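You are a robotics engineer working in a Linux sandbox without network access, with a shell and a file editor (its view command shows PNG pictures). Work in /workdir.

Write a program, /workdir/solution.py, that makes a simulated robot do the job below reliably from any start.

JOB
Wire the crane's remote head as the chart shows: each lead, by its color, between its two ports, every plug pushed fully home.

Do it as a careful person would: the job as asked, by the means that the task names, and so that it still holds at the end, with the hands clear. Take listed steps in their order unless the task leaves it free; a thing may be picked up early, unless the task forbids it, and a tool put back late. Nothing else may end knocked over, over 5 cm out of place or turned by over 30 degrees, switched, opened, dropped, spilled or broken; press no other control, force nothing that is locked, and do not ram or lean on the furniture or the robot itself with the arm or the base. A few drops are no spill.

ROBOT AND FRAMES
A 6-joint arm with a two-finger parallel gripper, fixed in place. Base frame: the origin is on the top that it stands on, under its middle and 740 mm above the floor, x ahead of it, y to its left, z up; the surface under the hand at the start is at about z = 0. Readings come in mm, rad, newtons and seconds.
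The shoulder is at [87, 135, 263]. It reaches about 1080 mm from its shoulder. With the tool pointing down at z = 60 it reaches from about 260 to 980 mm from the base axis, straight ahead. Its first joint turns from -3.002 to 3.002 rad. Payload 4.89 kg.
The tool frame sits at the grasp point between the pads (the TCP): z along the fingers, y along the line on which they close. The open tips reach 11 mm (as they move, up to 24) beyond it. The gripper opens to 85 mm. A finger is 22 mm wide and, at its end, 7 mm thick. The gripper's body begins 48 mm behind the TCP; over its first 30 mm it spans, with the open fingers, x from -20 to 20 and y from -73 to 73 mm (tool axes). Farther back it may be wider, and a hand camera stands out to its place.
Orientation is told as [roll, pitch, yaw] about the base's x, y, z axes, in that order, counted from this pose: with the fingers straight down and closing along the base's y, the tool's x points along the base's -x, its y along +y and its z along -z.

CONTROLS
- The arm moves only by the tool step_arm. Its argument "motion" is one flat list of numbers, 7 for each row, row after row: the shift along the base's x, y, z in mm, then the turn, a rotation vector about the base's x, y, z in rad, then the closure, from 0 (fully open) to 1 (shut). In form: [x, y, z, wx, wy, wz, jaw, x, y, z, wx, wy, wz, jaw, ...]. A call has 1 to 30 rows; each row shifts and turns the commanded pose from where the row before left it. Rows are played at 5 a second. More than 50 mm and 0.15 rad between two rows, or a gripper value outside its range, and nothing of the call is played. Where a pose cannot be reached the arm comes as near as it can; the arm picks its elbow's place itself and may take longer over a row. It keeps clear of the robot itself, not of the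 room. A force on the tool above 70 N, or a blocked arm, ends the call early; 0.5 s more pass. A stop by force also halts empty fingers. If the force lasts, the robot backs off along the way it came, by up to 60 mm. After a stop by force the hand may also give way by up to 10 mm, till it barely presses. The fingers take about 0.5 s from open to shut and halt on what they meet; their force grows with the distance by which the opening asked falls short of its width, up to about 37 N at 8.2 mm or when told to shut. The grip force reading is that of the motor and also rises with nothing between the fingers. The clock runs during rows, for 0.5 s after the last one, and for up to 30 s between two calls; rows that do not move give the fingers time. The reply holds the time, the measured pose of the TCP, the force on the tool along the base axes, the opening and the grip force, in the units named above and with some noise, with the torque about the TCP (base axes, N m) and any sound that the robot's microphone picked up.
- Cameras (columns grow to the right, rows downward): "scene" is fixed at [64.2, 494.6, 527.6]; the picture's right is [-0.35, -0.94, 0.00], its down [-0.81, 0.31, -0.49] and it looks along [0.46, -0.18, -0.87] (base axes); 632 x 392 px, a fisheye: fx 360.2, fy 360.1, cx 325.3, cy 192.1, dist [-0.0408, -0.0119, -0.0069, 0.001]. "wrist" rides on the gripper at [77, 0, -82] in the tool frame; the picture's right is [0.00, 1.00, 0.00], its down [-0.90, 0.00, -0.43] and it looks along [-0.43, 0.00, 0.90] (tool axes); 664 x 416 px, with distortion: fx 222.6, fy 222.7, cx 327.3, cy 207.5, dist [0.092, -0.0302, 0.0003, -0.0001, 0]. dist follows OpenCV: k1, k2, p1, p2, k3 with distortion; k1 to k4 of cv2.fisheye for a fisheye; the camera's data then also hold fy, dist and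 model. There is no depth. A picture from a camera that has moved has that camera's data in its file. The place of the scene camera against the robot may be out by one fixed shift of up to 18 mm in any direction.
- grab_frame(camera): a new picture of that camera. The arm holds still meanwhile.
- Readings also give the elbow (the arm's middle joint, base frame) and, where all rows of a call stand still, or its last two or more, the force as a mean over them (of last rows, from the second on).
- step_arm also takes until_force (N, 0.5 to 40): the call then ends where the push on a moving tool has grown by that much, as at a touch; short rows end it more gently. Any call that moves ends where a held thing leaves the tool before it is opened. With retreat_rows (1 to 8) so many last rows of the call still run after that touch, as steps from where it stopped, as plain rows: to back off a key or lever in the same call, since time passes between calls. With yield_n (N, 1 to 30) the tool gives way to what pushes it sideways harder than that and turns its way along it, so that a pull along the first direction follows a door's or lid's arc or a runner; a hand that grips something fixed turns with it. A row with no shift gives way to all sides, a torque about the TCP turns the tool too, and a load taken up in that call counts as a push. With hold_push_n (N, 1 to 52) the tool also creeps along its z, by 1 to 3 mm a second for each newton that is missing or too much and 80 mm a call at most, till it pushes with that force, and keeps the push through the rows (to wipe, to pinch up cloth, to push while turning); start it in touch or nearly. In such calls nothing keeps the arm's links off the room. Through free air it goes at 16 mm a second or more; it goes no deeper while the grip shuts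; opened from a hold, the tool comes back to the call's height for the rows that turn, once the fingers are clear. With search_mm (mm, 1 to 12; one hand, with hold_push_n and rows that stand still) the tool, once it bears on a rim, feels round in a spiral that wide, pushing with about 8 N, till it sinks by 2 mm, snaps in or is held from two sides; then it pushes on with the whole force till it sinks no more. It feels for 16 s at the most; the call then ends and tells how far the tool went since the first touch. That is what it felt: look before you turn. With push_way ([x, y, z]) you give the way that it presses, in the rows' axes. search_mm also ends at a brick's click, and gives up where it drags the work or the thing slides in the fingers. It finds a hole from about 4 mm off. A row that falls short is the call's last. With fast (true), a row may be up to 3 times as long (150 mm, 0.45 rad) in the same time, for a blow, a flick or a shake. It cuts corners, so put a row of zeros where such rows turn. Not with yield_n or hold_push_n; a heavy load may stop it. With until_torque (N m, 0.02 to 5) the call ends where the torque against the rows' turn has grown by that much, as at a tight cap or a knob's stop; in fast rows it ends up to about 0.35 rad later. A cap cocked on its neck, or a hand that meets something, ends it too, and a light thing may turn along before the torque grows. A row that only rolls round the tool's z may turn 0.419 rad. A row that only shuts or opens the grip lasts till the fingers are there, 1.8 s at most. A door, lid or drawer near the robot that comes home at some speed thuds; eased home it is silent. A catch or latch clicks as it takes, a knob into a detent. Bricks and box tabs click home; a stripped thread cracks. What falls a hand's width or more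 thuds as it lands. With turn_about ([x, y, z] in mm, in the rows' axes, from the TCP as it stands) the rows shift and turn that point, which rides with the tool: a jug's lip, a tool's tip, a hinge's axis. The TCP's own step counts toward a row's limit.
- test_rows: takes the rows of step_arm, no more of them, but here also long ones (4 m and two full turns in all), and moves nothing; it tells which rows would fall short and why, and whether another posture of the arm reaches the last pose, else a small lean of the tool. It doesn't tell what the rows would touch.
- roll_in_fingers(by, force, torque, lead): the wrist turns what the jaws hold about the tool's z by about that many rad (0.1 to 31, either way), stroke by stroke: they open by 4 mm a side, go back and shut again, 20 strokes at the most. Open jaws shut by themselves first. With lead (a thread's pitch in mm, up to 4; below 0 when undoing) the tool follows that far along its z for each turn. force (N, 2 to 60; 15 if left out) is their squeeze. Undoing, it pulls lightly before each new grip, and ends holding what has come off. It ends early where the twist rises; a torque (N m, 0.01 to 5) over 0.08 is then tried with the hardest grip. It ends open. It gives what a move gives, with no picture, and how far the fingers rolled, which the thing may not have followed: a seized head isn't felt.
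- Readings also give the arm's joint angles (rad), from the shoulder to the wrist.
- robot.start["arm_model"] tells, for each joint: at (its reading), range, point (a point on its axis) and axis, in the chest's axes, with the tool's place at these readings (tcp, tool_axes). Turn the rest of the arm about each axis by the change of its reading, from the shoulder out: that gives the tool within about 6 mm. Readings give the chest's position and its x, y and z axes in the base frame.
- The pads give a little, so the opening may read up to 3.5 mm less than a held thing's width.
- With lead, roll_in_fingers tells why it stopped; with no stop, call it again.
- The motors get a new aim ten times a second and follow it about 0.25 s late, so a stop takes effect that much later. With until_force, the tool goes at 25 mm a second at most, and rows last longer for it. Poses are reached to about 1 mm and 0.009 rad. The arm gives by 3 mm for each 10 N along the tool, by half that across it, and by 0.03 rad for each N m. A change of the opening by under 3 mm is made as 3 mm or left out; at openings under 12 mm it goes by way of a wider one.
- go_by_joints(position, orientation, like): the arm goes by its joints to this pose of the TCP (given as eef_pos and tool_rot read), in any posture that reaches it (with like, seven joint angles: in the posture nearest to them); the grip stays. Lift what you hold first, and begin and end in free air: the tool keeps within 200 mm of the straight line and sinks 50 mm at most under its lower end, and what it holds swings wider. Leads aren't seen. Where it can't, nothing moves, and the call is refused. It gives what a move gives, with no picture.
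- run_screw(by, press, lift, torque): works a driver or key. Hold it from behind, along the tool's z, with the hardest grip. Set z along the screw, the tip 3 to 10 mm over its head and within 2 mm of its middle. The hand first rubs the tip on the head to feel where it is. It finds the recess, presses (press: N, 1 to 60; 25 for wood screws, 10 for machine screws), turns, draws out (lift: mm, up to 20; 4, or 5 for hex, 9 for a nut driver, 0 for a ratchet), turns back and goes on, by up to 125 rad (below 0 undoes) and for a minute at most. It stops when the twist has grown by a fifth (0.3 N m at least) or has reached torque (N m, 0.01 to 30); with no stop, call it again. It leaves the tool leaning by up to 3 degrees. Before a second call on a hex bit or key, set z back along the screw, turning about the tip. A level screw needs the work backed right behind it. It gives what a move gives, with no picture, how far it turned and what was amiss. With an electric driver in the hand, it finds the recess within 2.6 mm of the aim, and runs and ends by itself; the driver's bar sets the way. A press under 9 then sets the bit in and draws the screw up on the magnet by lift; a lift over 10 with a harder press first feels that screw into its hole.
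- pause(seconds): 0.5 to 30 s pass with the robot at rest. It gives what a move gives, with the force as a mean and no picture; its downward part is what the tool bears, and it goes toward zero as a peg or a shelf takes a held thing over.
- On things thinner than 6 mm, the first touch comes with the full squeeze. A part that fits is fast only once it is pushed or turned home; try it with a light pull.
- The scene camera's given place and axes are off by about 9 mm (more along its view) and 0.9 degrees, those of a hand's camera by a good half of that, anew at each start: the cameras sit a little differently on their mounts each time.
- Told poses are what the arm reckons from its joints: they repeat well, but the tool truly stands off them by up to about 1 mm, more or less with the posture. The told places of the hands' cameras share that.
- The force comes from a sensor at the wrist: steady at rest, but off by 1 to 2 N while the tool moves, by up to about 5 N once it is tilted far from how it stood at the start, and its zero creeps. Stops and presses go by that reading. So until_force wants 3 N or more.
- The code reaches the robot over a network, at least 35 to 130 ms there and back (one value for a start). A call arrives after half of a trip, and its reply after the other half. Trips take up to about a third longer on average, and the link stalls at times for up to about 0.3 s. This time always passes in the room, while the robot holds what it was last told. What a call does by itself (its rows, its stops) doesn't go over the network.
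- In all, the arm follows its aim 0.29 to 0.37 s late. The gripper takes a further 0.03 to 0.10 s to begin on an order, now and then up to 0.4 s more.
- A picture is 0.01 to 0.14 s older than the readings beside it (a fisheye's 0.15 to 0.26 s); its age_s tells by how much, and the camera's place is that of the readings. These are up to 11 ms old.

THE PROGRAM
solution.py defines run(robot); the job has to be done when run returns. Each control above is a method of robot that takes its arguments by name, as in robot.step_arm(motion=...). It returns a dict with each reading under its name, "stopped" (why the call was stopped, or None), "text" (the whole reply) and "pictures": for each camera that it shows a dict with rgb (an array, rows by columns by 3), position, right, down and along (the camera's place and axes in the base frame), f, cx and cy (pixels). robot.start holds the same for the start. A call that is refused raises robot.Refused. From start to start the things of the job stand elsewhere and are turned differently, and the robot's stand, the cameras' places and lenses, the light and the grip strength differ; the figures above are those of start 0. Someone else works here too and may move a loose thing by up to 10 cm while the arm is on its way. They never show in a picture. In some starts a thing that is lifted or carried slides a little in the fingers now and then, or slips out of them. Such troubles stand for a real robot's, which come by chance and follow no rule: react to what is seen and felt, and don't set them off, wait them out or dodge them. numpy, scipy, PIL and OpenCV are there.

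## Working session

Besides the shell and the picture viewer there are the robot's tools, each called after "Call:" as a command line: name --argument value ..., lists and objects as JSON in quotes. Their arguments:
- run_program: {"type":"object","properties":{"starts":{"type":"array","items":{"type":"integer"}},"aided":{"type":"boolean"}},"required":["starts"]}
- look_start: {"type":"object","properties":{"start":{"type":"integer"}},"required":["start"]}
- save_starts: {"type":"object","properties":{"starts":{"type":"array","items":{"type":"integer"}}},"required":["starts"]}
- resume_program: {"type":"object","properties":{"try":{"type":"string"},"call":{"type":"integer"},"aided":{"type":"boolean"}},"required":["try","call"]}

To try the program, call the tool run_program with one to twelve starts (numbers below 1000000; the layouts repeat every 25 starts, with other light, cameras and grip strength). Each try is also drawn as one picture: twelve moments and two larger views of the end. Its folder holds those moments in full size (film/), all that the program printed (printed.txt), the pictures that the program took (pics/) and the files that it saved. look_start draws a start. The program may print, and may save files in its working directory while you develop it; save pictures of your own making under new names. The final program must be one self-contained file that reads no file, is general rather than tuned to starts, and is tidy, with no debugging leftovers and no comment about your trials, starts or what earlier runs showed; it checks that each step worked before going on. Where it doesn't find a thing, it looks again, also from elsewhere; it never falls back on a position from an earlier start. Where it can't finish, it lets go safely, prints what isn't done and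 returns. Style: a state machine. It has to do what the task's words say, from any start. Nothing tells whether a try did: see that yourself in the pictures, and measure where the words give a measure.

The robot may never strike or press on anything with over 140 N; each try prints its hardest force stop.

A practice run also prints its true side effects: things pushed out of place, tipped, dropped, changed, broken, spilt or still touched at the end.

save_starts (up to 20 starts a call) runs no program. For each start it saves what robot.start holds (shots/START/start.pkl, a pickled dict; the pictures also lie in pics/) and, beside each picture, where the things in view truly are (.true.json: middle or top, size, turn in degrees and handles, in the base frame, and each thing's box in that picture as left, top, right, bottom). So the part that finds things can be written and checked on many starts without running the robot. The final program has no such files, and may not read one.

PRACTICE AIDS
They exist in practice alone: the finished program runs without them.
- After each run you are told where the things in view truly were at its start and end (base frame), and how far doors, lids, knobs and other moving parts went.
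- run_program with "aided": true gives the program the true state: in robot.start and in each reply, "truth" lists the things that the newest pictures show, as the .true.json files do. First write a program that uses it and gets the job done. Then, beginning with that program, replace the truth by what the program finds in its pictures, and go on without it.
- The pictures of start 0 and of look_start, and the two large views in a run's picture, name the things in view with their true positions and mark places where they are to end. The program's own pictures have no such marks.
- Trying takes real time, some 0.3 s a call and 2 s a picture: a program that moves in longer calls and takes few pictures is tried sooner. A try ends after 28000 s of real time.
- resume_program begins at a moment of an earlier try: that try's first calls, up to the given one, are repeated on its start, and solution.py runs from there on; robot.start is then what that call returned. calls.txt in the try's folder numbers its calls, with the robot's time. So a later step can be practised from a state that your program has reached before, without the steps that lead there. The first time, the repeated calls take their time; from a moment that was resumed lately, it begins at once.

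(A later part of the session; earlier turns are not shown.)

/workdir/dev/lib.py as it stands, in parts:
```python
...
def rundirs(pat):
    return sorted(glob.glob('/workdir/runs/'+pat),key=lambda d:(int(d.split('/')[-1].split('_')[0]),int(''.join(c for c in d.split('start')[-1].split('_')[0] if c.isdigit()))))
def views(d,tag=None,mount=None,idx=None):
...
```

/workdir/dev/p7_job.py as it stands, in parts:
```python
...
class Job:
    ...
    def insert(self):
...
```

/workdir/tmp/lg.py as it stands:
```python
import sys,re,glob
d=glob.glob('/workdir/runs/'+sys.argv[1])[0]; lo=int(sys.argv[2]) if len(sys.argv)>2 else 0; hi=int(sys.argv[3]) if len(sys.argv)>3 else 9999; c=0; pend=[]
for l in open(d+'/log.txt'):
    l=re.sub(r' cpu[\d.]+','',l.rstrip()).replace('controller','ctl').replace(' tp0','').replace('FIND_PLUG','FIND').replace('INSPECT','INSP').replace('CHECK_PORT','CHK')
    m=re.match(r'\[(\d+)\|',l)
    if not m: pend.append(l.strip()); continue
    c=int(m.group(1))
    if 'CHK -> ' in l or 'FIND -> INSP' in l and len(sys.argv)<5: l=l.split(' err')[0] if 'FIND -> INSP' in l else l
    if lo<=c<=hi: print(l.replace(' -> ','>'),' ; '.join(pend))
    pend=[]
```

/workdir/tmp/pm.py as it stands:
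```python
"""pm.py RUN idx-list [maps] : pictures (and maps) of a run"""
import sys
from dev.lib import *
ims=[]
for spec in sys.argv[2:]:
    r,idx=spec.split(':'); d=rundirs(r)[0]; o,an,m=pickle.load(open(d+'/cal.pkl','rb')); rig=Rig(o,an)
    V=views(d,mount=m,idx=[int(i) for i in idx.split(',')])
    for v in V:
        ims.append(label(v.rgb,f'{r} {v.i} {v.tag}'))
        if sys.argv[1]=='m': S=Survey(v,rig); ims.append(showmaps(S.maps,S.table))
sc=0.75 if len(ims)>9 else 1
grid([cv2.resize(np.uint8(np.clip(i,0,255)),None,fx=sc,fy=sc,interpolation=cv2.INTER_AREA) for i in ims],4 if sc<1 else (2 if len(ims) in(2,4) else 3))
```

Call:
run_program --starts '[7,9,10,11,12,13,14,15,16]' --aided true

```text
start 7: the program ran to its end; ended at 701 s after 504 calls; force stops 0; side effects: none; picture: runs/023_start7/film.png
truly, at the start (base frame, mm): red lead middle [328.0, -823.0, 4.0]; red plug middle [376.0, -717.0, 7.0], turned -15.0 degrees; red plug middle [328.0, -710.0, 7.0], turned -13.0 degrees; green lead middle [370.0, -813.0, 4.0]; green plug middle [472.0, -736.0, 7.0], turned -39.0 degrees; green plug middle [436.0, -695.0, 7.0], turned -37.0 degrees; blue lead middle [461.0, -383.0, 3.0]; blue plug middle [403.0, -501.0, 7.0], turned 142.0 degrees; blue plug middle [362.0, -469.0, 7.0], turned 142.0 degrees; white lead middle [296.0, -454.0, 3.0]; white plug middle [351.0, -555.0, 7.0], turned -165.0 degrees; white plug middle [301.0, -569.0, 7.0], turned -165.0 degrees
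truly, at the end (base frame, mm): red lead middle [382.0, -782.0, 13.0]; red plug middle [333.0, -690.0, 7.0], turned 90.0 degrees; red plug middle [241.0, -855.0, 40.0], turned 90.0 degrees; green lead middle [357.0, -633.0, 21.0]; green plug middle [239.0, -535.0, 40.0], turned 90.0 degrees; green plug middle [239.0, -690.0, 40.0], turned 90.0 degrees; blue lead middle [362.0, -552.0, 22.0]; blue plug middle [239.0, -630.0, 40.0], turned 90.0 degrees; blue plug middle [239.0, -475.0, 40.0], turned 90.0 degrees; white lead middle [349.0, -357.0, 21.0]; white plug middle [242.0, -415.0, 40.0], turned 90.0 degrees; white plug middle [242.0, -300.0, 40.0], turned 90.0 degrees; wiring chart middle [-19.0, -570.0, 183.0], turned 90.0 degrees
Not done: red plug in controller POWER
R GRASP>FIND GRASP>FIND GRASP>FIND GRASP>FIND GRASP>FIND GRASP>FIND GRASP>FIND GRASP>FIND GRASP>FIND GRASP>FIND GRASP>FIND GRASP>FIND GRASP>FIND W W G G B B | {'out of reach': 3} | calls 504 pics 126 t 701.5

start 9: the program ran to its end; ended at 740 s after 486 calls; force stops 0; side effects: none; picture: runs/023_start9/film.png
truly, at the start (base frame, mm): red lead middle [258.0, -840.0, 12.0]; red plug middle [316.0, -756.0, 6.0], turned -37.0 degrees; red plug middle [275.0, -724.0, 6.0], turned -37.0 degrees; green lead middle [369.0, -769.0, 3.0]; green plug middle [461.0, -675.0, 7.0], turned -33.0 degrees; green plug middle [418.0, -647.0, 7.0], turned -33.0 degrees; blue lead middle [395.0, -439.0, 3.0]; blue plug middle [334.0, -504.0, 7.0], turned 170.0 degrees; blue plug middle [283.0, -495.0, 7.0], turned 170.0 degrees; white lead middle [358.0, -318.0, 3.0]; white plug middle [357.0, -433.0, 6.0], turned 166.0 degrees; white plug middle [306.0, -421.0, 6.0], turned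 166.0 degrees
truly, at the end (base frame, mm): red lead middle [345.0, -783.0, 27.0]; red plug middle [240.0, -750.0, 40.0], turned 90.0 degrees; red plug middle [241.0, -855.0, 40.0], turned 90.0 degrees; green lead middle [362.0, -613.0, 26.0]; green plug middle [238.0, -534.0, 40.0], turned 90.0 degrees; green plug middle [239.0, -689.0, 40.0], turned 90.0 degrees; blue lead middle [334.0, -571.0, 19.0]; blue plug middle [238.0, -475.0, 40.0], turned 90.0 degrees; blue plug middle [239.0, -629.0, 40.0], turned 90.0 degrees; white lead middle [348.0, -357.0, 22.0]; white plug middle [240.0, -414.0, 40.0], turned 90.0 degrees; white plug middle [240.0, -300.0, 40.0], turned 90.0 degrees
All eight plugs are home.
GRASP>MOVE GRASP>MOVE R GRASP>MOVE R W W GRASP>MOVE GRASP>MOVE GRASP>MOVE rim INSER>PUT_ B B G G | {'out of reach': 1} | calls 486 pics 110 t 740.0

start 10: the program ran to its end; ended at 1078 s after 699 calls; force stops 0; side effects: none; picture: runs/023_start10/film.png
truly, at the start (base frame, mm): red lead middle [293.0, -830.0, 3.0]; red plug middle [363.0, -744.0, 7.0], turned -33.0 degrees; red plug middle [320.0, -716.0, 7.0], turned -33.0 degrees; green lead middle [350.0, -709.0, 7.0]; green plug middle [334.0, -639.0, 7.0], turned -28.0 degrees; green plug middle [288.0, -614.0, 7.0], turned -28.0 degrees; blue lead middle [449.0, -298.0, 3.0]; blue plug middle [450.0, -429.0, 7.0], turned 169.0 degrees; blue plug middle [399.0, -419.0, 7.0], turned 169.0 degrees; white lead middle [389.0, -459.0, 3.0]; white plug middle [359.0, -570.0, 6.0], turned 152.0 degrees; white plug middle [313.0, -546.0, 6.0], turned 152.0 degrees; wiring chart middle [-16.0, -544.0, 183.0], turned 88.0 degrees
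truly, at the end (base frame, mm): red lead middle [349.0, -794.0, 22.0]; red plug middle [241.0, -750.0, 40.0], turned 90.0 degrees; red plug middle [241.0, -855.0, 40.0], turned 90.0 degrees; green lead middle [362.0, -699.0, 5.0]; green plug middle [310.0, -737.0, 7.0], turned 55.0 degrees; green plug middle [258.0, -606.0, 7.0], turned -2.0 degrees; blue lead middle [428.0, -494.0, 4.0]; blue plug middle [399.0, -610.0, 7.0], turned 148.0 degrees; blue plug middle [447.0, -613.0, 8.0], turned -142.0 degrees; white lead middle [349.0, -357.0, 21.0]; white plug middle [242.0, -415.0, 40.0], turned 90.0 degrees; white plug middle [242.0, -300.0, 40.0], turned 90.0 degrees; wiring chart middle [-16.0, -544.0, 183.0], turned 88.0 degrees
R GRASP>FIND GRASP>MOVE GRASP>MOVE GRASP>MOVE GRASP>MOVE R clr GRASP>MOVE W W INSPE>FIND INSPE>FIND INSPE>FIND INSPE>FIND INSPE>FIND INSPE>FIND INSPE>FIND INSPE>FIND INSPE>FIND INSPE>FIND INSPE>FIND INSPE>FIND INSPE>FIND INSPE>FIND GRASP>FIND GRASP>MOVE GRASP>MOVE GRASP>MOVE GRASP>MOVE GRASP>MOVE GRASP>MOVE GRASP>MOVE GRASP>MOVE GRASP>MOVE GRASP>MOVE GRASP>MOVE GRASP>MOVE | {'left the': 3, 'out of reach': 7} | calls 699 pics 195 t 1077.8

start 11: the program ran to its end; ended at 717 s after 475 calls; force stops 0; side effects: none; picture: runs/023_start11/film.png
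truly, at the start (base frame, mm): red lead middle [325.0, -862.0, 4.0]; red plug middle [331.0, -746.0, 7.0], turned 9.0 degrees; red plug middle [281.0, -756.0, 7.0], turned 8.0 degrees; green lead middle [327.0, -759.0, 3.0]; green plug middle [365.0, -633.0, 7.0], turned -5.0 degrees; green plug middle [313.0, -628.0, 7.0], turned -5.0 degrees; blue lead middle [384.0, -282.0, 3.0]; blue plug middle [431.0, -405.0, 7.0], turned -171.0 degrees; blue plug middle [380.0, -414.0, 7.0], turned -171.0 degrees; white lead middle [381.0, -473.0, 3.0]; white plug middle [441.0, -573.0, 7.0], turned 174.0 degrees; white plug middle [389.0, -568.0, 7.0], turned 174.0 degrees
truly, at the end (base frame, mm): red lead middle [342.0, -797.0, 34.0]; red plug middle [241.0, -855.0, 40.0], turned 90.0 degrees; red plug middle [241.0, -750.0, 40.0], turned -90.0 degrees; green lead middle [361.0, -617.0, 19.0]; green plug middle [239.0, -535.0, 40.0], turned 90.0 degrees; green plug middle [239.0, -690.0, 40.0], turned 90.0 degrees; blue lead middle [362.0, -551.0, 21.0]; blue plug middle [240.0, -630.0, 40.0], turned 90.0 degrees; blue plug middle [239.0, -475.0, 40.0], turned 90.0 degrees; white lead middle [342.0, -332.0, 22.0]; white plug middle [241.0, -415.0, 40.0], turned 90.0 degrees; white plug middle [241.0, -300.0, 40.0], turned 90.0 degrees; wiring chart middle [-19.0, -570.0, 183.0], turned 90.0 degrees
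All eight plugs are home.
GRASP>MOVE GRASP>MOVE GRASP>MOVE R R clr GRASP>MOVE clr GRASP>MOVE W GRASP>MOVE W G G GRASP>MOVE B B | {'out of reach': 4} | calls 475 pics 113 t 716.7

start 12: the program ran to its end; ended at 806 s after 510 calls; force stops 1, the hardest at 70 N; side effects: none; picture: runs/023_start12/film.png
truly, at the start (base frame, mm): red lead middle [189.0, -778.0, 3.0]; green lead middle [295.0, -681.0, 3.0]; green plug middle [319.0, -554.0, 7.0], turned -4.0 degrees; blue lead middle [436.0, -482.0, 3.0]; blue plug middle [428.0, -613.0, 7.0], turned 165.0 degrees; blue plug middle [377.0, -599.0, 7.0], turned 165.0 degrees; white lead middle [223.0, -293.0, 3.0]; white plug middle [224.0, -408.0, 7.0], turned 167.0 degrees; white plug middle [173.0, -397.0, 7.0], turned 167.0 degrees
truly, at the end (base frame, mm): red lead middle [250.0, -798.0, 22.0]; green lead middle [262.0, -609.0, 20.0]; green plug middle [139.0, -535.0, 40.0], turned 90.0 degrees; green plug middle [139.0, -690.0, 40.0], turned 90.0 degrees; blue lead middle [262.0, -552.0, 21.0]; blue plug middle [140.0, -630.0, 40.0], turned 90.0 degrees; blue plug middle [139.0, -475.0, 40.0], turned 90.0 degrees; white lead middle [216.0, -392.0, 19.0]; white plug middle [142.0, -300.0, 40.0], turned 90.0 degrees; white plug middle [142.0, -415.0, 40.0], turned 90.0 degrees
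All eight plugs are home.
R GRASP>MOVE R GRASP>MOVE rim INSER>PUT_ rim INSER>PUT_ INSPE>FIND INSPE>FIND GRASP>MOVE GRASP>FIND W W G G B B | {'out of reach': 3} | calls 510 pics 124 t 806.1

start 13: the program ran to its end; ended at 1143 s after 809 calls; force stops 0; side effects: none; picture: runs/023_start13/film.png
truly, at the start (base frame, mm): red lead middle [330.0, -723.0, 3.0]; red plug middle [362.0, -613.0, 7.0], turned -3.0 degrees; red plug middle [310.0, -610.0, 7.0], turned -3.0 degrees; green lead middle [520.0, -769.0, 3.0]; green plug middle [493.0, -640.0, 7.0], turned 23.0 degrees; green plug middle [445.0, -661.0, 7.0], turned 23.0 degrees; blue lead middle [393.0, -356.0, 4.0]; blue plug middle [362.0, -477.0, 7.0], turned 150.0 degrees; blue plug middle [323.0, -471.0, 7.0], turned 160.0 degrees; white lead middle [434.0, -450.0, 5.0]; white plug middle [468.0, -565.0, 7.0], turned -175.0 degrees; white plug middle [416.0, -557.0, 7.0], turned -173.0 degrees
truly, at the end (base frame, mm): red lead middle [350.0, -803.0, 22.0]; red plug middle [241.0, -750.0, 40.0], turned 90.0 degrees; red plug middle [241.0, -855.0, 40.0], turned 90.0 degrees; green lead middle [362.0, -613.0, 19.0]; green plug middle [240.0, -535.0, 40.0], turned 90.0 degrees; green plug middle [240.0, -690.0, 40.0], turned 90.0 degrees; blue lead middle [366.0, -503.0, 21.0]; blue plug middle [321.0, -469.0, 9.0], turned 79.0 degrees; blue plug middle [242.0, -629.0, 40.0], turned 94.0 degrees; white lead middle [402.0, -443.0, 9.0]; white plug middle [340.0, -566.0, 11.0], turned 133.0 degrees; white plug middle [312.0, -322.0, 7.0], turned -142.0 degrees; wiring chart middle [-19.0, -570.0, 183.0], turned 90.0 degrees
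Not done: blue plug in head TILT, white plug in head VIDEO, white plug in monitor VIDEO
R R W W G G GRASP>FIND GRASP>MOVE GRASP>MOVE GRASP>MOVE GRASP>MOVE GRASP>MOVE B rim INSER>PUT_ GRASP>FIND rim INSER>PUT_ B CHECK>FIND INSPE>FIND GRASP>MOVE INSPE>FIND INSPE>FIND INSPE>FIND INSPE>FIND INSPE>FIND INSPE>FIND FIND_>FIND CHECK>FIND GRASP>MOVE GRASP>MOVE rim INSER>PUT_ CHECK>FIND | {'pop': 3, 'out of reach': 11} | calls 809 pics 225 t 1143.0

start 14: the program ran to its end; ended at 1090 s after 693 calls; force stops 0; side effects: none; picture: runs/023_start14/film.png
truly, at the start (base frame, mm): red lead middle [393.0, -731.0, 3.0]; red plug middle [358.0, -622.0, 7.0], turned 31.0 degrees; red plug middle [313.0, -648.0, 7.0], turned 30.0 degrees; green lead middle [394.0, -804.0, 5.0]; green plug middle [481.0, -706.0, 7.0], turned -29.0 degrees; green plug middle [437.0, -679.0, 7.0], turned -32.0 degrees; blue lead middle [426.0, -487.0, 3.0]; blue plug middle [453.0, -616.0, 7.0], turned -180.0 degrees; blue plug middle [401.0, -616.0, 7.0], turned -180.0 degrees; white lead middle [347.0, -322.0, 3.0]; white plug middle [327.0, -435.0, 7.0], turned 157.0 degrees; white plug middle [279.0, -415.0, 7.0], turned 157.0 degrees; wiring chart middle [-19.0, -570.0, 183.0], turned 90.0 degrees
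truly, at the end (base frame, mm): red lead middle [350.0, -803.0, 22.0]; red plug middle [241.0, -750.0, 40.0], turned 90.0 degrees; red plug middle [241.0, -855.0, 40.0], turned 90.0 degrees; green lead middle [362.0, -622.0, 21.0]; green plug middle [239.0, -535.0, 40.0], turned 90.0 degrees; green plug middle [239.0, -690.0, 40.0], turned 90.0 degrees; blue lead middle [362.0, -552.0, 20.0]; blue plug middle [239.0, -630.0, 40.0], turned 90.0 degrees; blue plug middle [240.0, -475.0, 40.0], turned 90.0 degrees; white lead middle [384.0, -548.0, 5.0]; white plug middle [327.0, -644.0, 7.0], turned 146.0 degrees; white plug middle [395.0, -656.0, 7.0], turned -172.0 degrees; wiring chart middle [-19.0, -570.0, 183.0], turned 90.0 degrees
Not done: white plug in head VIDEO, white plug in monitor VIDEO
R R GRASP>MOVE GRASP>MOVE INSPE>FIND GRASP>FIND GRASP>MOVE GRASP>MOVE GRASP>MOVE GRASP>MOVE GRASP>MOVE GRASP>MOVE GRASP>MOVE INSPE>FIND GRASP>MOVE GRASP>MOVE GRASP>MOVE GRASP>MOVE GRASP>MOVE GRASP>MOVE GRASP>MOVE GRASP>MOVE GRASP>MOVE GRASP>MOVE B B G G | {'out of reach': 3} | calls 693 pics 172 t 1090.3

start 15: the program ran to its end; ended at 640 s after 490 calls; force stops 0; side effects: none; picture: runs/023_start15/film.png
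truly, at the start (base frame, mm): red lead middle [303.0, -865.0, 3.0]; red plug middle [379.0, -778.0, 6.0], turned -28.0 degrees; red plug middle [333.0, -754.0, 6.0], turned -28.0 degrees; green lead middle [433.0, -835.0, 3.0]; green plug middle [456.0, -706.0, 7.0], turned 1.0 degrees; green plug middle [404.0, -707.0, 7.0], turned 1.0 degrees; blue lead middle [283.0, -381.0, 4.0]; blue plug middle [353.0, -484.0, 7.0], turned -146.0 degrees; blue plug middle [310.0, -513.0, 7.0], turned -146.0 degrees; white lead middle [305.0, -495.0, 3.0]; white plug middle [336.0, -606.0, 6.0], turned -178.0 degrees; white plug middle [284.0, -608.0, 6.0], turned -178.0 degrees; wiring chart middle [-19.0, -570.0, 183.0], turned 90.0 degrees
truly, at the end (base frame, mm): red lead middle [350.0, -802.0, 22.0]; red plug middle [241.0, -750.0, 40.0], turned 90.0 degrees; red plug middle [241.0, -855.0, 40.0], turned 90.0 degrees; green lead middle [362.0, -614.0, 20.0]; green plug middle [239.0, -535.0, 40.0], turned 90.0 degrees; green plug middle [240.0, -690.0, 40.0], turned 90.0 degrees; blue lead middle [328.0, -501.0, 17.0]; blue plug middle [239.0, -630.0, 40.0], turned 90.0 degrees; blue plug middle [240.0, -475.0, 40.0], turned 90.0 degrees; white lead middle [305.0, -370.0, 20.0]; white plug middle [242.0, -300.0, 40.0], turned 90.0 degrees; white plug middle [242.0, -415.0, 40.0], turned 90.0 degrees; wiring chart middle [-19.0, -570.0, 183.0], turned 90.0 degrees
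All eight plugs are home.
GRASP>MOVE R GRASP>MOVE R GRASP>MOVE GRASP>MOVE W INSPE>FIND W GRASP>MOVE GRASP>MOVE B B G G | {'out of reach': 9} | calls 490 pics 111 t 639.6

start 16: the program ran to its end; ended at 1007 s after 684 calls; force stops 0; side effects: none; picture: runs/023_start16/film.png
truly, at the start (base frame, mm): red lead middle [279.0, -851.0, 3.0]; red plug middle [296.0, -737.0, 7.0], turned 4.0 degrees; red plug middle [244.0, -741.0, 7.0], turned 4.0 degrees; green lead middle [293.0, -686.0, 3.0]; green plug middle [291.0, -590.0, 7.0], turned -24.0 degrees; green plug middle [244.0, -569.0, 7.0], turned -24.0 degrees; blue lead middle [420.0, -366.0, 3.0]; blue plug middle [409.0, -497.0, 7.0], turned 164.0 degrees; blue plug middle [359.0, -483.0, 7.0], turned 164.0 degrees; white lead middle [282.0, -394.0, 3.0]; white plug middle [308.0, -506.0, 7.0], turned 180.0 degrees; white plug middle [256.0, -506.0, 7.0], turned 180.0 degrees
truly, at the end (base frame, mm): red lead middle [298.0, -802.0, 22.0]; red plug middle [190.0, -750.0, 40.0], turned 90.0 degrees; red plug middle [190.0, -855.0, 40.0], turned 90.0 degrees; green lead middle [288.0, -647.0, 24.0]; green plug middle [188.0, -690.0, 40.0], turned 89.0 degrees; green plug middle [206.0, -661.0, 17.0], turned 24.0 degrees; blue lead middle [310.0, -551.0, 21.0]; blue plug middle [188.0, -630.0, 40.0], turned 90.0 degrees; blue plug middle [188.0, -475.0, 40.0], turned 90.0 degrees; white lead middle [297.0, -357.0, 21.0]; white plug middle [190.0, -415.0, 40.0], turned 90.0 degrees; white plug middle [190.0, -300.0, 40.0], turned 90.0 degrees
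Not done: green plug in head PAN
R GRASP>MOVE GRASP>MOVE GRASP>MOVE GRASP>MOVE GRASP>MOVE GRASP>MOVE GRASP>MOVE GRASP>MOVE R W W GRASP>MOVE rim INSER>PUT_ GRASP>FIND rim rim INSER>PUT_ rim INSER>PUT_ G INSPE>FIND FIND_>FIND INSPE>FIND INSPE>FIND INSPE>FIND B B | {'out of reach': 5} | calls 684 pics 167 t 1007.2
```

```bash
cd /workdir; python tmp/lg.py 023_start7 60 125 | cut -c1-220; grep -n "out of reach" runs/023_start7/moves.txt | cut -c1-330; awk '$1>=76 && $1<=92' runs/023_start7/moves.txt | cut -c1-200
```

```text
[67|23] CHK>FIND  seated? battery OUT True m0.93 (-0.6,-0.8,0.0) true (-0.4,-0.6,0.1)
[70|24] FIND>INSP red (42,161,7) hd-103 m0.75 
[72|25] INSP>GRASP red (42,161,7) hd-103 m0.81 err(10.2,0.2,-2.5) dy-179.9>ctl POWER grasp lean-18 roll0 back6 lift5.5 op28 swing103 foul76 clr67
[78|27] GRASP>FIND w28.2 
[86|28] FIND>INSP red (42,161,7) hd-106 m0.71 
[88|29] INSP>GRASP red (42,162,7) hd-106 m0.84 err(9.6,1.0,-2.5) dy-179.5>ctl POWER grasp lean-18 roll0 back10 lift1.5 op28 swing106 foul92 clr65
[94|31] GRASP>FIND w28.2 
[102|32] FIND>INSP red (42,161,7) hd-108 m0.73 
[104|33] INSP>GRASP red (42,162,7) hd-107 m0.83 err(10.2,0.7,-2.5) dy-178.6>ctl POWER grasp lean-18 roll0 back6 lift5.5 op28 swing107 foul69 clr70
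[110|35] GRASP>FIND w28.2 
[118|36] FIND>INSP red (42,161,7) hd-108 m0.73 
[120|37] INSP>GRASP red (42,162,7) hd-107 m0.84 err(9.6,0.9,-2.5) dy-178.7>ctl POWER grasp lean-18 roll0 back6 lift5.5 op28 swing107 foul66 clr69
14:14 MEASURE_PORTS t 23.5 7 {} [425.7, -733.6, 203.2] [0.007, -0.695, 3.103] F [-0.3, -1.5, 1.6] w 85.1 0.1 q7 2.19  ['out of reach, approached as far as the arm can: row 5 (row 5: joint 3 at its end (1 is at the shoulder); short by 35.0 mm and 0.087 rad)']
28:28 MEASURE_PORTS t 43.3 14 {} [350.6, -637.8, 119.1] [-0.002, -0.101, 1.887] F [0.1, 0.3, 0.0] w 85.1 0.1 q7 3.065  ['out of reach, approached as far as the arm can: row 12 (row 12: joint 6 at its end (1 is at the shoulder); short by 9.0 mm and 0.122 rad)']
387:387 INSPECT t 543.0 18 {} [521.0, -742.2, 155.3] [0.0, 0.251, -0.133] F [-0.1, -1.0, 0.4] w 85.1 0.0 q7 -0.963  ['out of reach, approached as far as the arm can: row 2 (row 2: joint 3 at its end (1 is at the shoulder); short by 5.0 mm and 0.105 rad)']
76 PIC 26 INSPECT
77 test_rows would fall short: row 1, 2, 3, 4, 5 (row 1: joint 3 at its end (1 is at the shoulder); short by 14.0 mm and 0.087 rad; another posture of the arm reac
78 test_rows every row is in reach
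79 GRASP t 113.0 3 {} [389.1, -745.1, 91.8] [-0.002, 0.312, -1.799] F [-0.7, 0.2, 0.6] w 28.5 0.1 q7 0.421  []
80 GRASP t 115.4 4 {'until_force': 6} [389.0, -745.4, 57.1] [0.0, 0.312, -1.799] F [-0.2, 1.0, 1.0] w 28.5 0.0 q7 0.421  []
81 PIC 27 GRASP
82 GRASP t 116.6 2 {} [388.9, -745.3, 45.9] [0.0, 0.312, -1.808] F [-0.5, 0.8, 1.1] w 28.5 0.0 q7 0.428  []
83 GRASP t 118.5 6 {'until_force': 6} [388.7, -745.6, 31.9] [0.0, 0.312, -1.808] F [-0.9, 0.5, 1.1] w 28.5 0.1 q7 0.428  []
84 GRASP t 119.9 2 {} [388.7, -745.6, 31.8] [0.0, 0.312, -1.808] F [-0.7, 0.6, 1.0] w 18.2 27.3 q7 0.428  ['mean force: [-0.98, 0.43, 1.04]']
85 GRASP t 121.2 2 {} [388.7, -745.6, 31.8] [0.0, 0.312, -1.808] F [-0.8, 0.4, 1.0] w 28.2 0.1 q7 0.428  ['mean force: [-0.91, 0.47, 1.0]']
86 GRASP t 122.9 5 {} [388.7, -745.3, 109.9] [0.0, 0.312, -1.808] F [-0.4, -0.1, 1.1] w 28.2 0.0 q7 0.429  []
87 FIND_PLUG t 126.9 16 {} [441.5, -745.6, 161.3] [0.002, 0.267, 0.002] F [-0.2, -0.5, -0.1] w 85.1 0.0 q7 -1.176  []
88 PIC 28 FIND_PLUG
89 INSPECT t 131.2 17 {} [437.9, -803.1, 74.1] [-0.002, 0.143, -1.85] F [-0.2, -0.2, 0.6] w 85.1 0.0 q7 0.543  []
90 PIC 29 INSPECT
91 INSPECT t 133.0 5 {} [313.4, -767.3, 74.5] [-0.002, 0.141, -1.848] F [-0.1, -0.2, 0.3] w 85.1 0.0 q7 0.408  []
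92 PIC 30 INSPECT
```

```bash
cd /workdir; python tmp/pm.py m 023_start7:24,25,27; python - <<'E'
import sys; sys.path.insert(0,'/workdir')
from dev.lib import *
d=rundirs('023_start7')[0]
for v in views(d,idx=[17,24,27]): print([(t['centre'],t['yaw'],t['tilt'],t['foot_top_z'],t['size']) for t in v.truth if t['name']=='red plug'])
E
```

```text
[([376.0, -717.0, 7.0], -15.0, 89, [0.0, 14.0], [13.0, 13.0, 42.0]), ([328.0, -710.0, 7.0], -13.0, 90, [0.0, 13.0], [13.0, 13.0, 42.0])]
[([393.0, -727.0, 9.0], 167.0, 90, [0.0, 18.0], [13.0, 13.0, 42.0]), ([241.0, -855.0, 40.0], 90.0, 90, [34.0, 47.0], [13.0, 13.0, 42.0])]
[([393.0, -727.0, 9.0], 167.0, 90, [0.0, 18.0], [13.0, 13.0, 42.0]), ([241.0, -855.0, 40.0], 90.0, 90, [34.0, 47.0], [13.0, 13.0, 42.0])]
```

View /workdir/tmp/g.png

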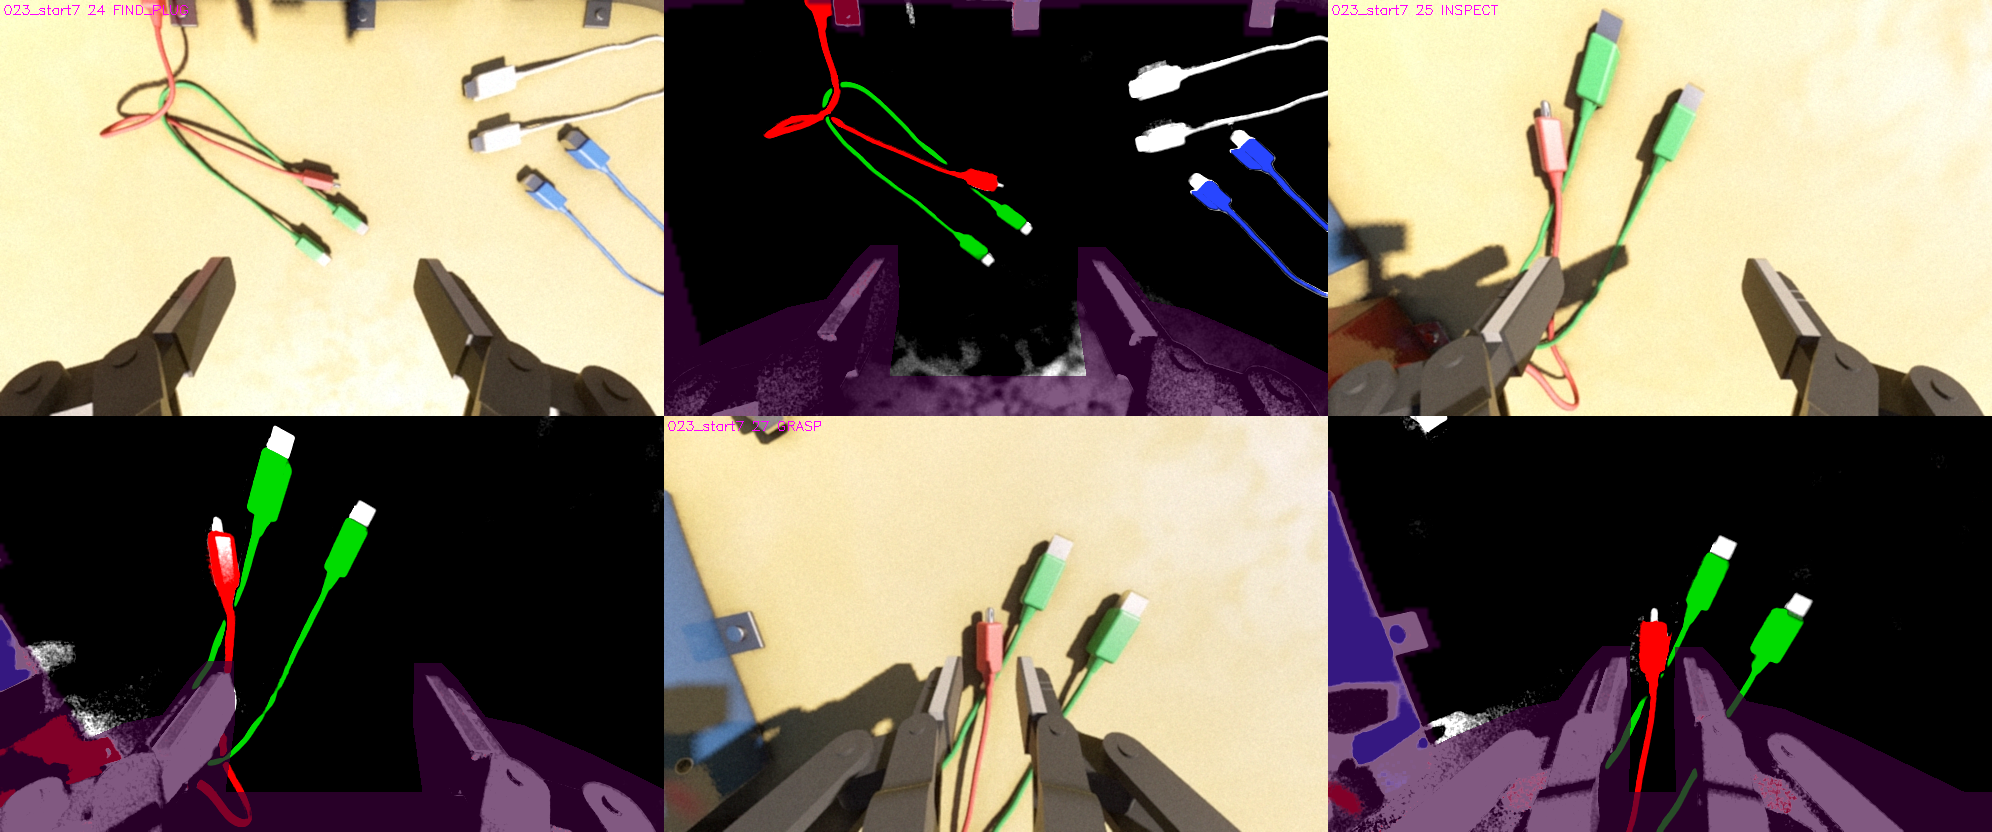

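```bash
cd /workdir; cat > tmp/lg.py <<'E'
import sys,re,glob
d=glob.glob('/workdir/runs/'+sys.argv[1])[0]; lo=int(sys.argv[2]) if len(sys.argv)>2 else 0; hi=int(sys.argv[3]) if len(sys.argv)>3 else 9999; c=0; pend=[]; line=''
for l in open(d+'/log.txt'):
    l=re.sub(r' cpu[\d.]+','',l.rstrip()).replace('controller','ctl').replace(' tp0','').replace('FIND_PLUG','FIND').replace('INSPECT','INSP').replace('CHECK_PORT','CHK').replace('MOVE_ASIDE','MOVE').replace('monitor','mon').replace('VIDEO','VID').replace('battery','bat')
    m=re.match(r'\[(\d+)\|(\d+)\] (\w+) -> (\w+) ?(.*)',l)
    if not m: pend.append(l.strip().replace('grasp ','').replace(' roll0','').replace('lean','L').replace('back','b').replace('lift','z').replace('swing','sw').replace('foul','f').replace('seated? ','')); continue
    c=int(m.group(1)); s,n,x=m.group(3,4,5)
    if lo<=c<=hi:
        if s=='FIND':
            print(line); line='[%s|%s]'%m.group(1,2)
            if n!='INSP': line+=' '+n
            else: last=x
        elif s=='INSP': line+=' '+x.replace(' -> ','>')+' {'+';'.join(pend)+'}'+('' if n=='GRASP' else ' GIVEUP')
        elif s=='GRASP': line+=' G:'+x.split(' held')[0]+('' if n in('CARRY','MOVE') else '>'+n)
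        elif s=='CARRY': line+=' C:'+x.replace('inhand err','').replace('pitch','p').replace('yaw','y')+('' if n=='INSERT' else '>'+n)
        elif s=='INSERT': line+=' I:'+(' '.join(pend[-1].split()[-2:]) if n=='CHK' and len(pend)==1 else ';'.join(pend)+'>'+n)
        elif s=='CHK': line+=' ok' if 'True' in pend[-1] else ' '+';'.join(pend)
        else: line+=' '+s+':'+x+(';'.join(p for p in pend if 'False' in p))
    pend=[]
print(line)
E
python tmp/lg.py 023_start10 0 470 | cut -c1-230; grep "left the" runs/023_start10/moves.txt | cut -c1-150
```

```text
 FIND_DEVICES: MEASURE_PORTS:(229.6,-689.6,-0.2) -89.99 (-2.4,-2.7,-2.8,2.3,-3.8,4.6)
[33|16] red (30,87,7) hd-124 m0.77 err(-0.3,0.7,-0.5) dy-0.9>bat OUT {L-18 b2 z1.5 op28 sw124 f67 clr9} G:w12.7 C:(0.6,-0.3,-0.6) p0 y-0 I:0.9:10S True ok
[70|24] red (73,124,7) hd-50 m0.83 err(-1.6,0.1,0.5) dy-1.4>ctl POWER {L0 b4 z5.5 op28 sw50 f546 clr38;L25 roll19 b18 z1.0 op22 sw50 f69 clr69} G:w21.9>FIND
[89|28] red (67,116,7) hd-59 m0.77 err(-0.4,0.2,0.5) dy-0.8>ctl POWER {L0 b12 z5.5 op28 sw59 f565 clr35;L25 roll13 b10 z1.0 op28 sw59 f221 clr47} G:w13.5 MOVE:to (10,135,7)
[121|37] red (9,140,7) hd-75 m0.63 err(0.4,0.6,-3.7) dy0.1 tp-3>ctl POWER {L-18 b10 z1.5 op22 sw75 f1518 clr66;L-25 roll-13 b18 z1.0 op22 sw75 f65 clr70} G:w13.2 MOVE:to (-34,126,7)
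[160|50] red (-35,127,7) hd-76 m0.63 err(0.2,0.9,-2.3) dy0.4 tp-9>ctl POWER {L-33 b8 z1.5 op22 sw76 f1385 clr73;L0 roll-7 b-14 z1.0 op22 sw76 f393 clr34} G:w14.3 MOVE:to (-62,90,7)
[197|63] red (-33,127,7) hd-77 m0.75 err(0.2,1.0,-3.8) dy1.3 tp-3>ctl POWER {L-33 b8 z5.5 op22 sw77 f1052 clr73;L0 roll-7 b-14 z5.5 op28 sw77 f200 clr40} G:w13.2 MOVE:to (-60,91,7)
[216|67] red (-59,92,7) hd-75 m0.82 err(0.6,0.3,0.5) dy1.0>ctl POWER {L-33 b0 z1.5 op28 sw75 f57 clr36} G:w13.2 C:(-0.1,0.4,0.2) p0 y-0 I:0.5:11S True ok
[247|73] blue (-279,170,7) hd79 m0.81 err(-1.8,-1.2,0.0) dy-0.5>out of white {L25 roll-19 b2 z1.0 op24 sw0 f132 clr104} G:w16.5 MOVE:to (-198,229,7)
[269|79] white (-149,85,7) hd61 m0.91 err(-0.5,-1.3,0.5) dy-1.2>mon VID {L0 b4 z1.5 op36 sw-61 f0 clr18} G:w21.3 C:(-0.6,0.4,0.3) p0 y-0 I:0.1:10S True ok
[304|87] white (-146,127,7) hd79 m0.86 err(0.1,-1.0,0.5) dy-1.0>head VID {L0 b4 z1.5 op36 sw-79 f0 clr26} G:w21.3 C:(-0.1,0.4,-0.1) p1 y-0 I:0.8:9S True ok
[336|93] green (-77,27,7) hd-92 m0.87 err(-0.4,1.4,0.0) dy0.0>ctl PAN {no grasp;no grasp} GIVEUP
[347|98] green (-77,27,7) hd-92 m0.87 err(-0.2,1.5,0.0) dy0.1>ctl PAN {no grasp;no grasp} GIVEUP
[354|101] green (-77,27,7) hd-92 m0.88 err(-0.3,1.3,0.0) dy0.0>ctl PAN {no grasp;no grasp} GIVEUP
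[361|104] green (-77,27,7) hd-92 m0.88 err(-0.3,1.4,0.0) dy0.2>ctl PAN {no grasp;no grasp} GIVEUP
[368|107] green (-77,27,7) hd-92 m0.87 err(-0.2,1.4,0.0) dy0.0>ctl PAN {no grasp;no grasp} GIVEUP
[375|110] green (-77,27,7) hd-92 m0.86 err(-0.2,1.5,0.0) dy0.1>ctl PAN {no grasp;no grasp} GIVEUP
[382|113] green (-77,27,7) hd-92 m0.87 err(-0.2,1.4,0.0) dy0.1>ctl PAN {no grasp;no grasp} GIVEUP
[389|116] green (-77,27,7) hd-92 m0.87 err(-0.4,1.4,0.0) dy0.2>ctl PAN {no grasp;no grasp} GIVEUP
[396|119] green (-77,27,7) hd-92 m0.88 err(-0.3,1.2,0.0) dy-0.0>ctl PAN {no grasp;no grasp} GIVEUP
[403|122] green (-77,27,7) hd-92 m0.87 err(-0.4,1.2,0.0) dy0.1>ctl PAN {no grasp;no grasp} GIVEUP
[410|125] green (-77,27,7) hd-92 m0.87 err(-0.2,1.3,0.0) dy-0.1>ctl PAN {no grasp;no grasp} GIVEUP
[417|128] green (-77,27,7) hd-92 m0.87 err(-0.3,1.6,0.0) dy0.1>ctl PAN {no grasp;no grasp} GIVEUP
[424|131] green (-77,27,7) hd-92 m0.87 err(-0.3,1.2,0.0) dy0.0>ctl PAN {no grasp;no grasp} GIVEUP
[431|134] green (-77,27,7) hd-92 m0.87 err(-0.4,1.4,0.0) dy-0.0>ctl PAN {no grasp;no grasp} GIVEUP
[438|137] blue (-234,225,7) hd60 m0.76 err(-1.5,0.1,0.0) dy-0.4>head TILT {L-33 b8 z5.5 op30 sw-60 f144 clr122} G:w30.0>FIND
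[459|144] blue (-221,217,7) hd58 m0.79 err(-2.2,-0.8,0.0) dy-0.3>head TILT {L-33 b8 z5.5 op24 sw-58 f3322 clr116;L-25 b-14 z1.0 op30 sw-58 f48 clr36} G:w14.9
494 MOVE_ASIDE t 748.9 7 {'until_force': 8} [370.1, -585.2, 45.5] [-0.002, 0.436, -2.142] F [0.8, 0.7, 0.5] w 0.0 20.3 q7 0.698 stopped in row 7: the 
531 MOVE_ASIDE t 806.6 5 {} [344.4, -623.2, 42.5] [0.002, -0.003, -2.14] F [-0.6, -0.1, 0.2] w 0.0 21.0 q7 0.801 stopped in row 5: the held thing left
610 MOVE_ASIDE t 935.5 6 {'until_force': 8} [325.9, -658.6, 45.4] [0.0, 0.435, -2.19] F [0.4, 0.4, 0.6] w 0.0 19.5 q7 0.668 stopped in row 6: the held
```

```bash
cd /workdir; python tmp/pm.py p 023_start10:17,25,38,74,94,138,145,160,190
```

```text
(no output)
```

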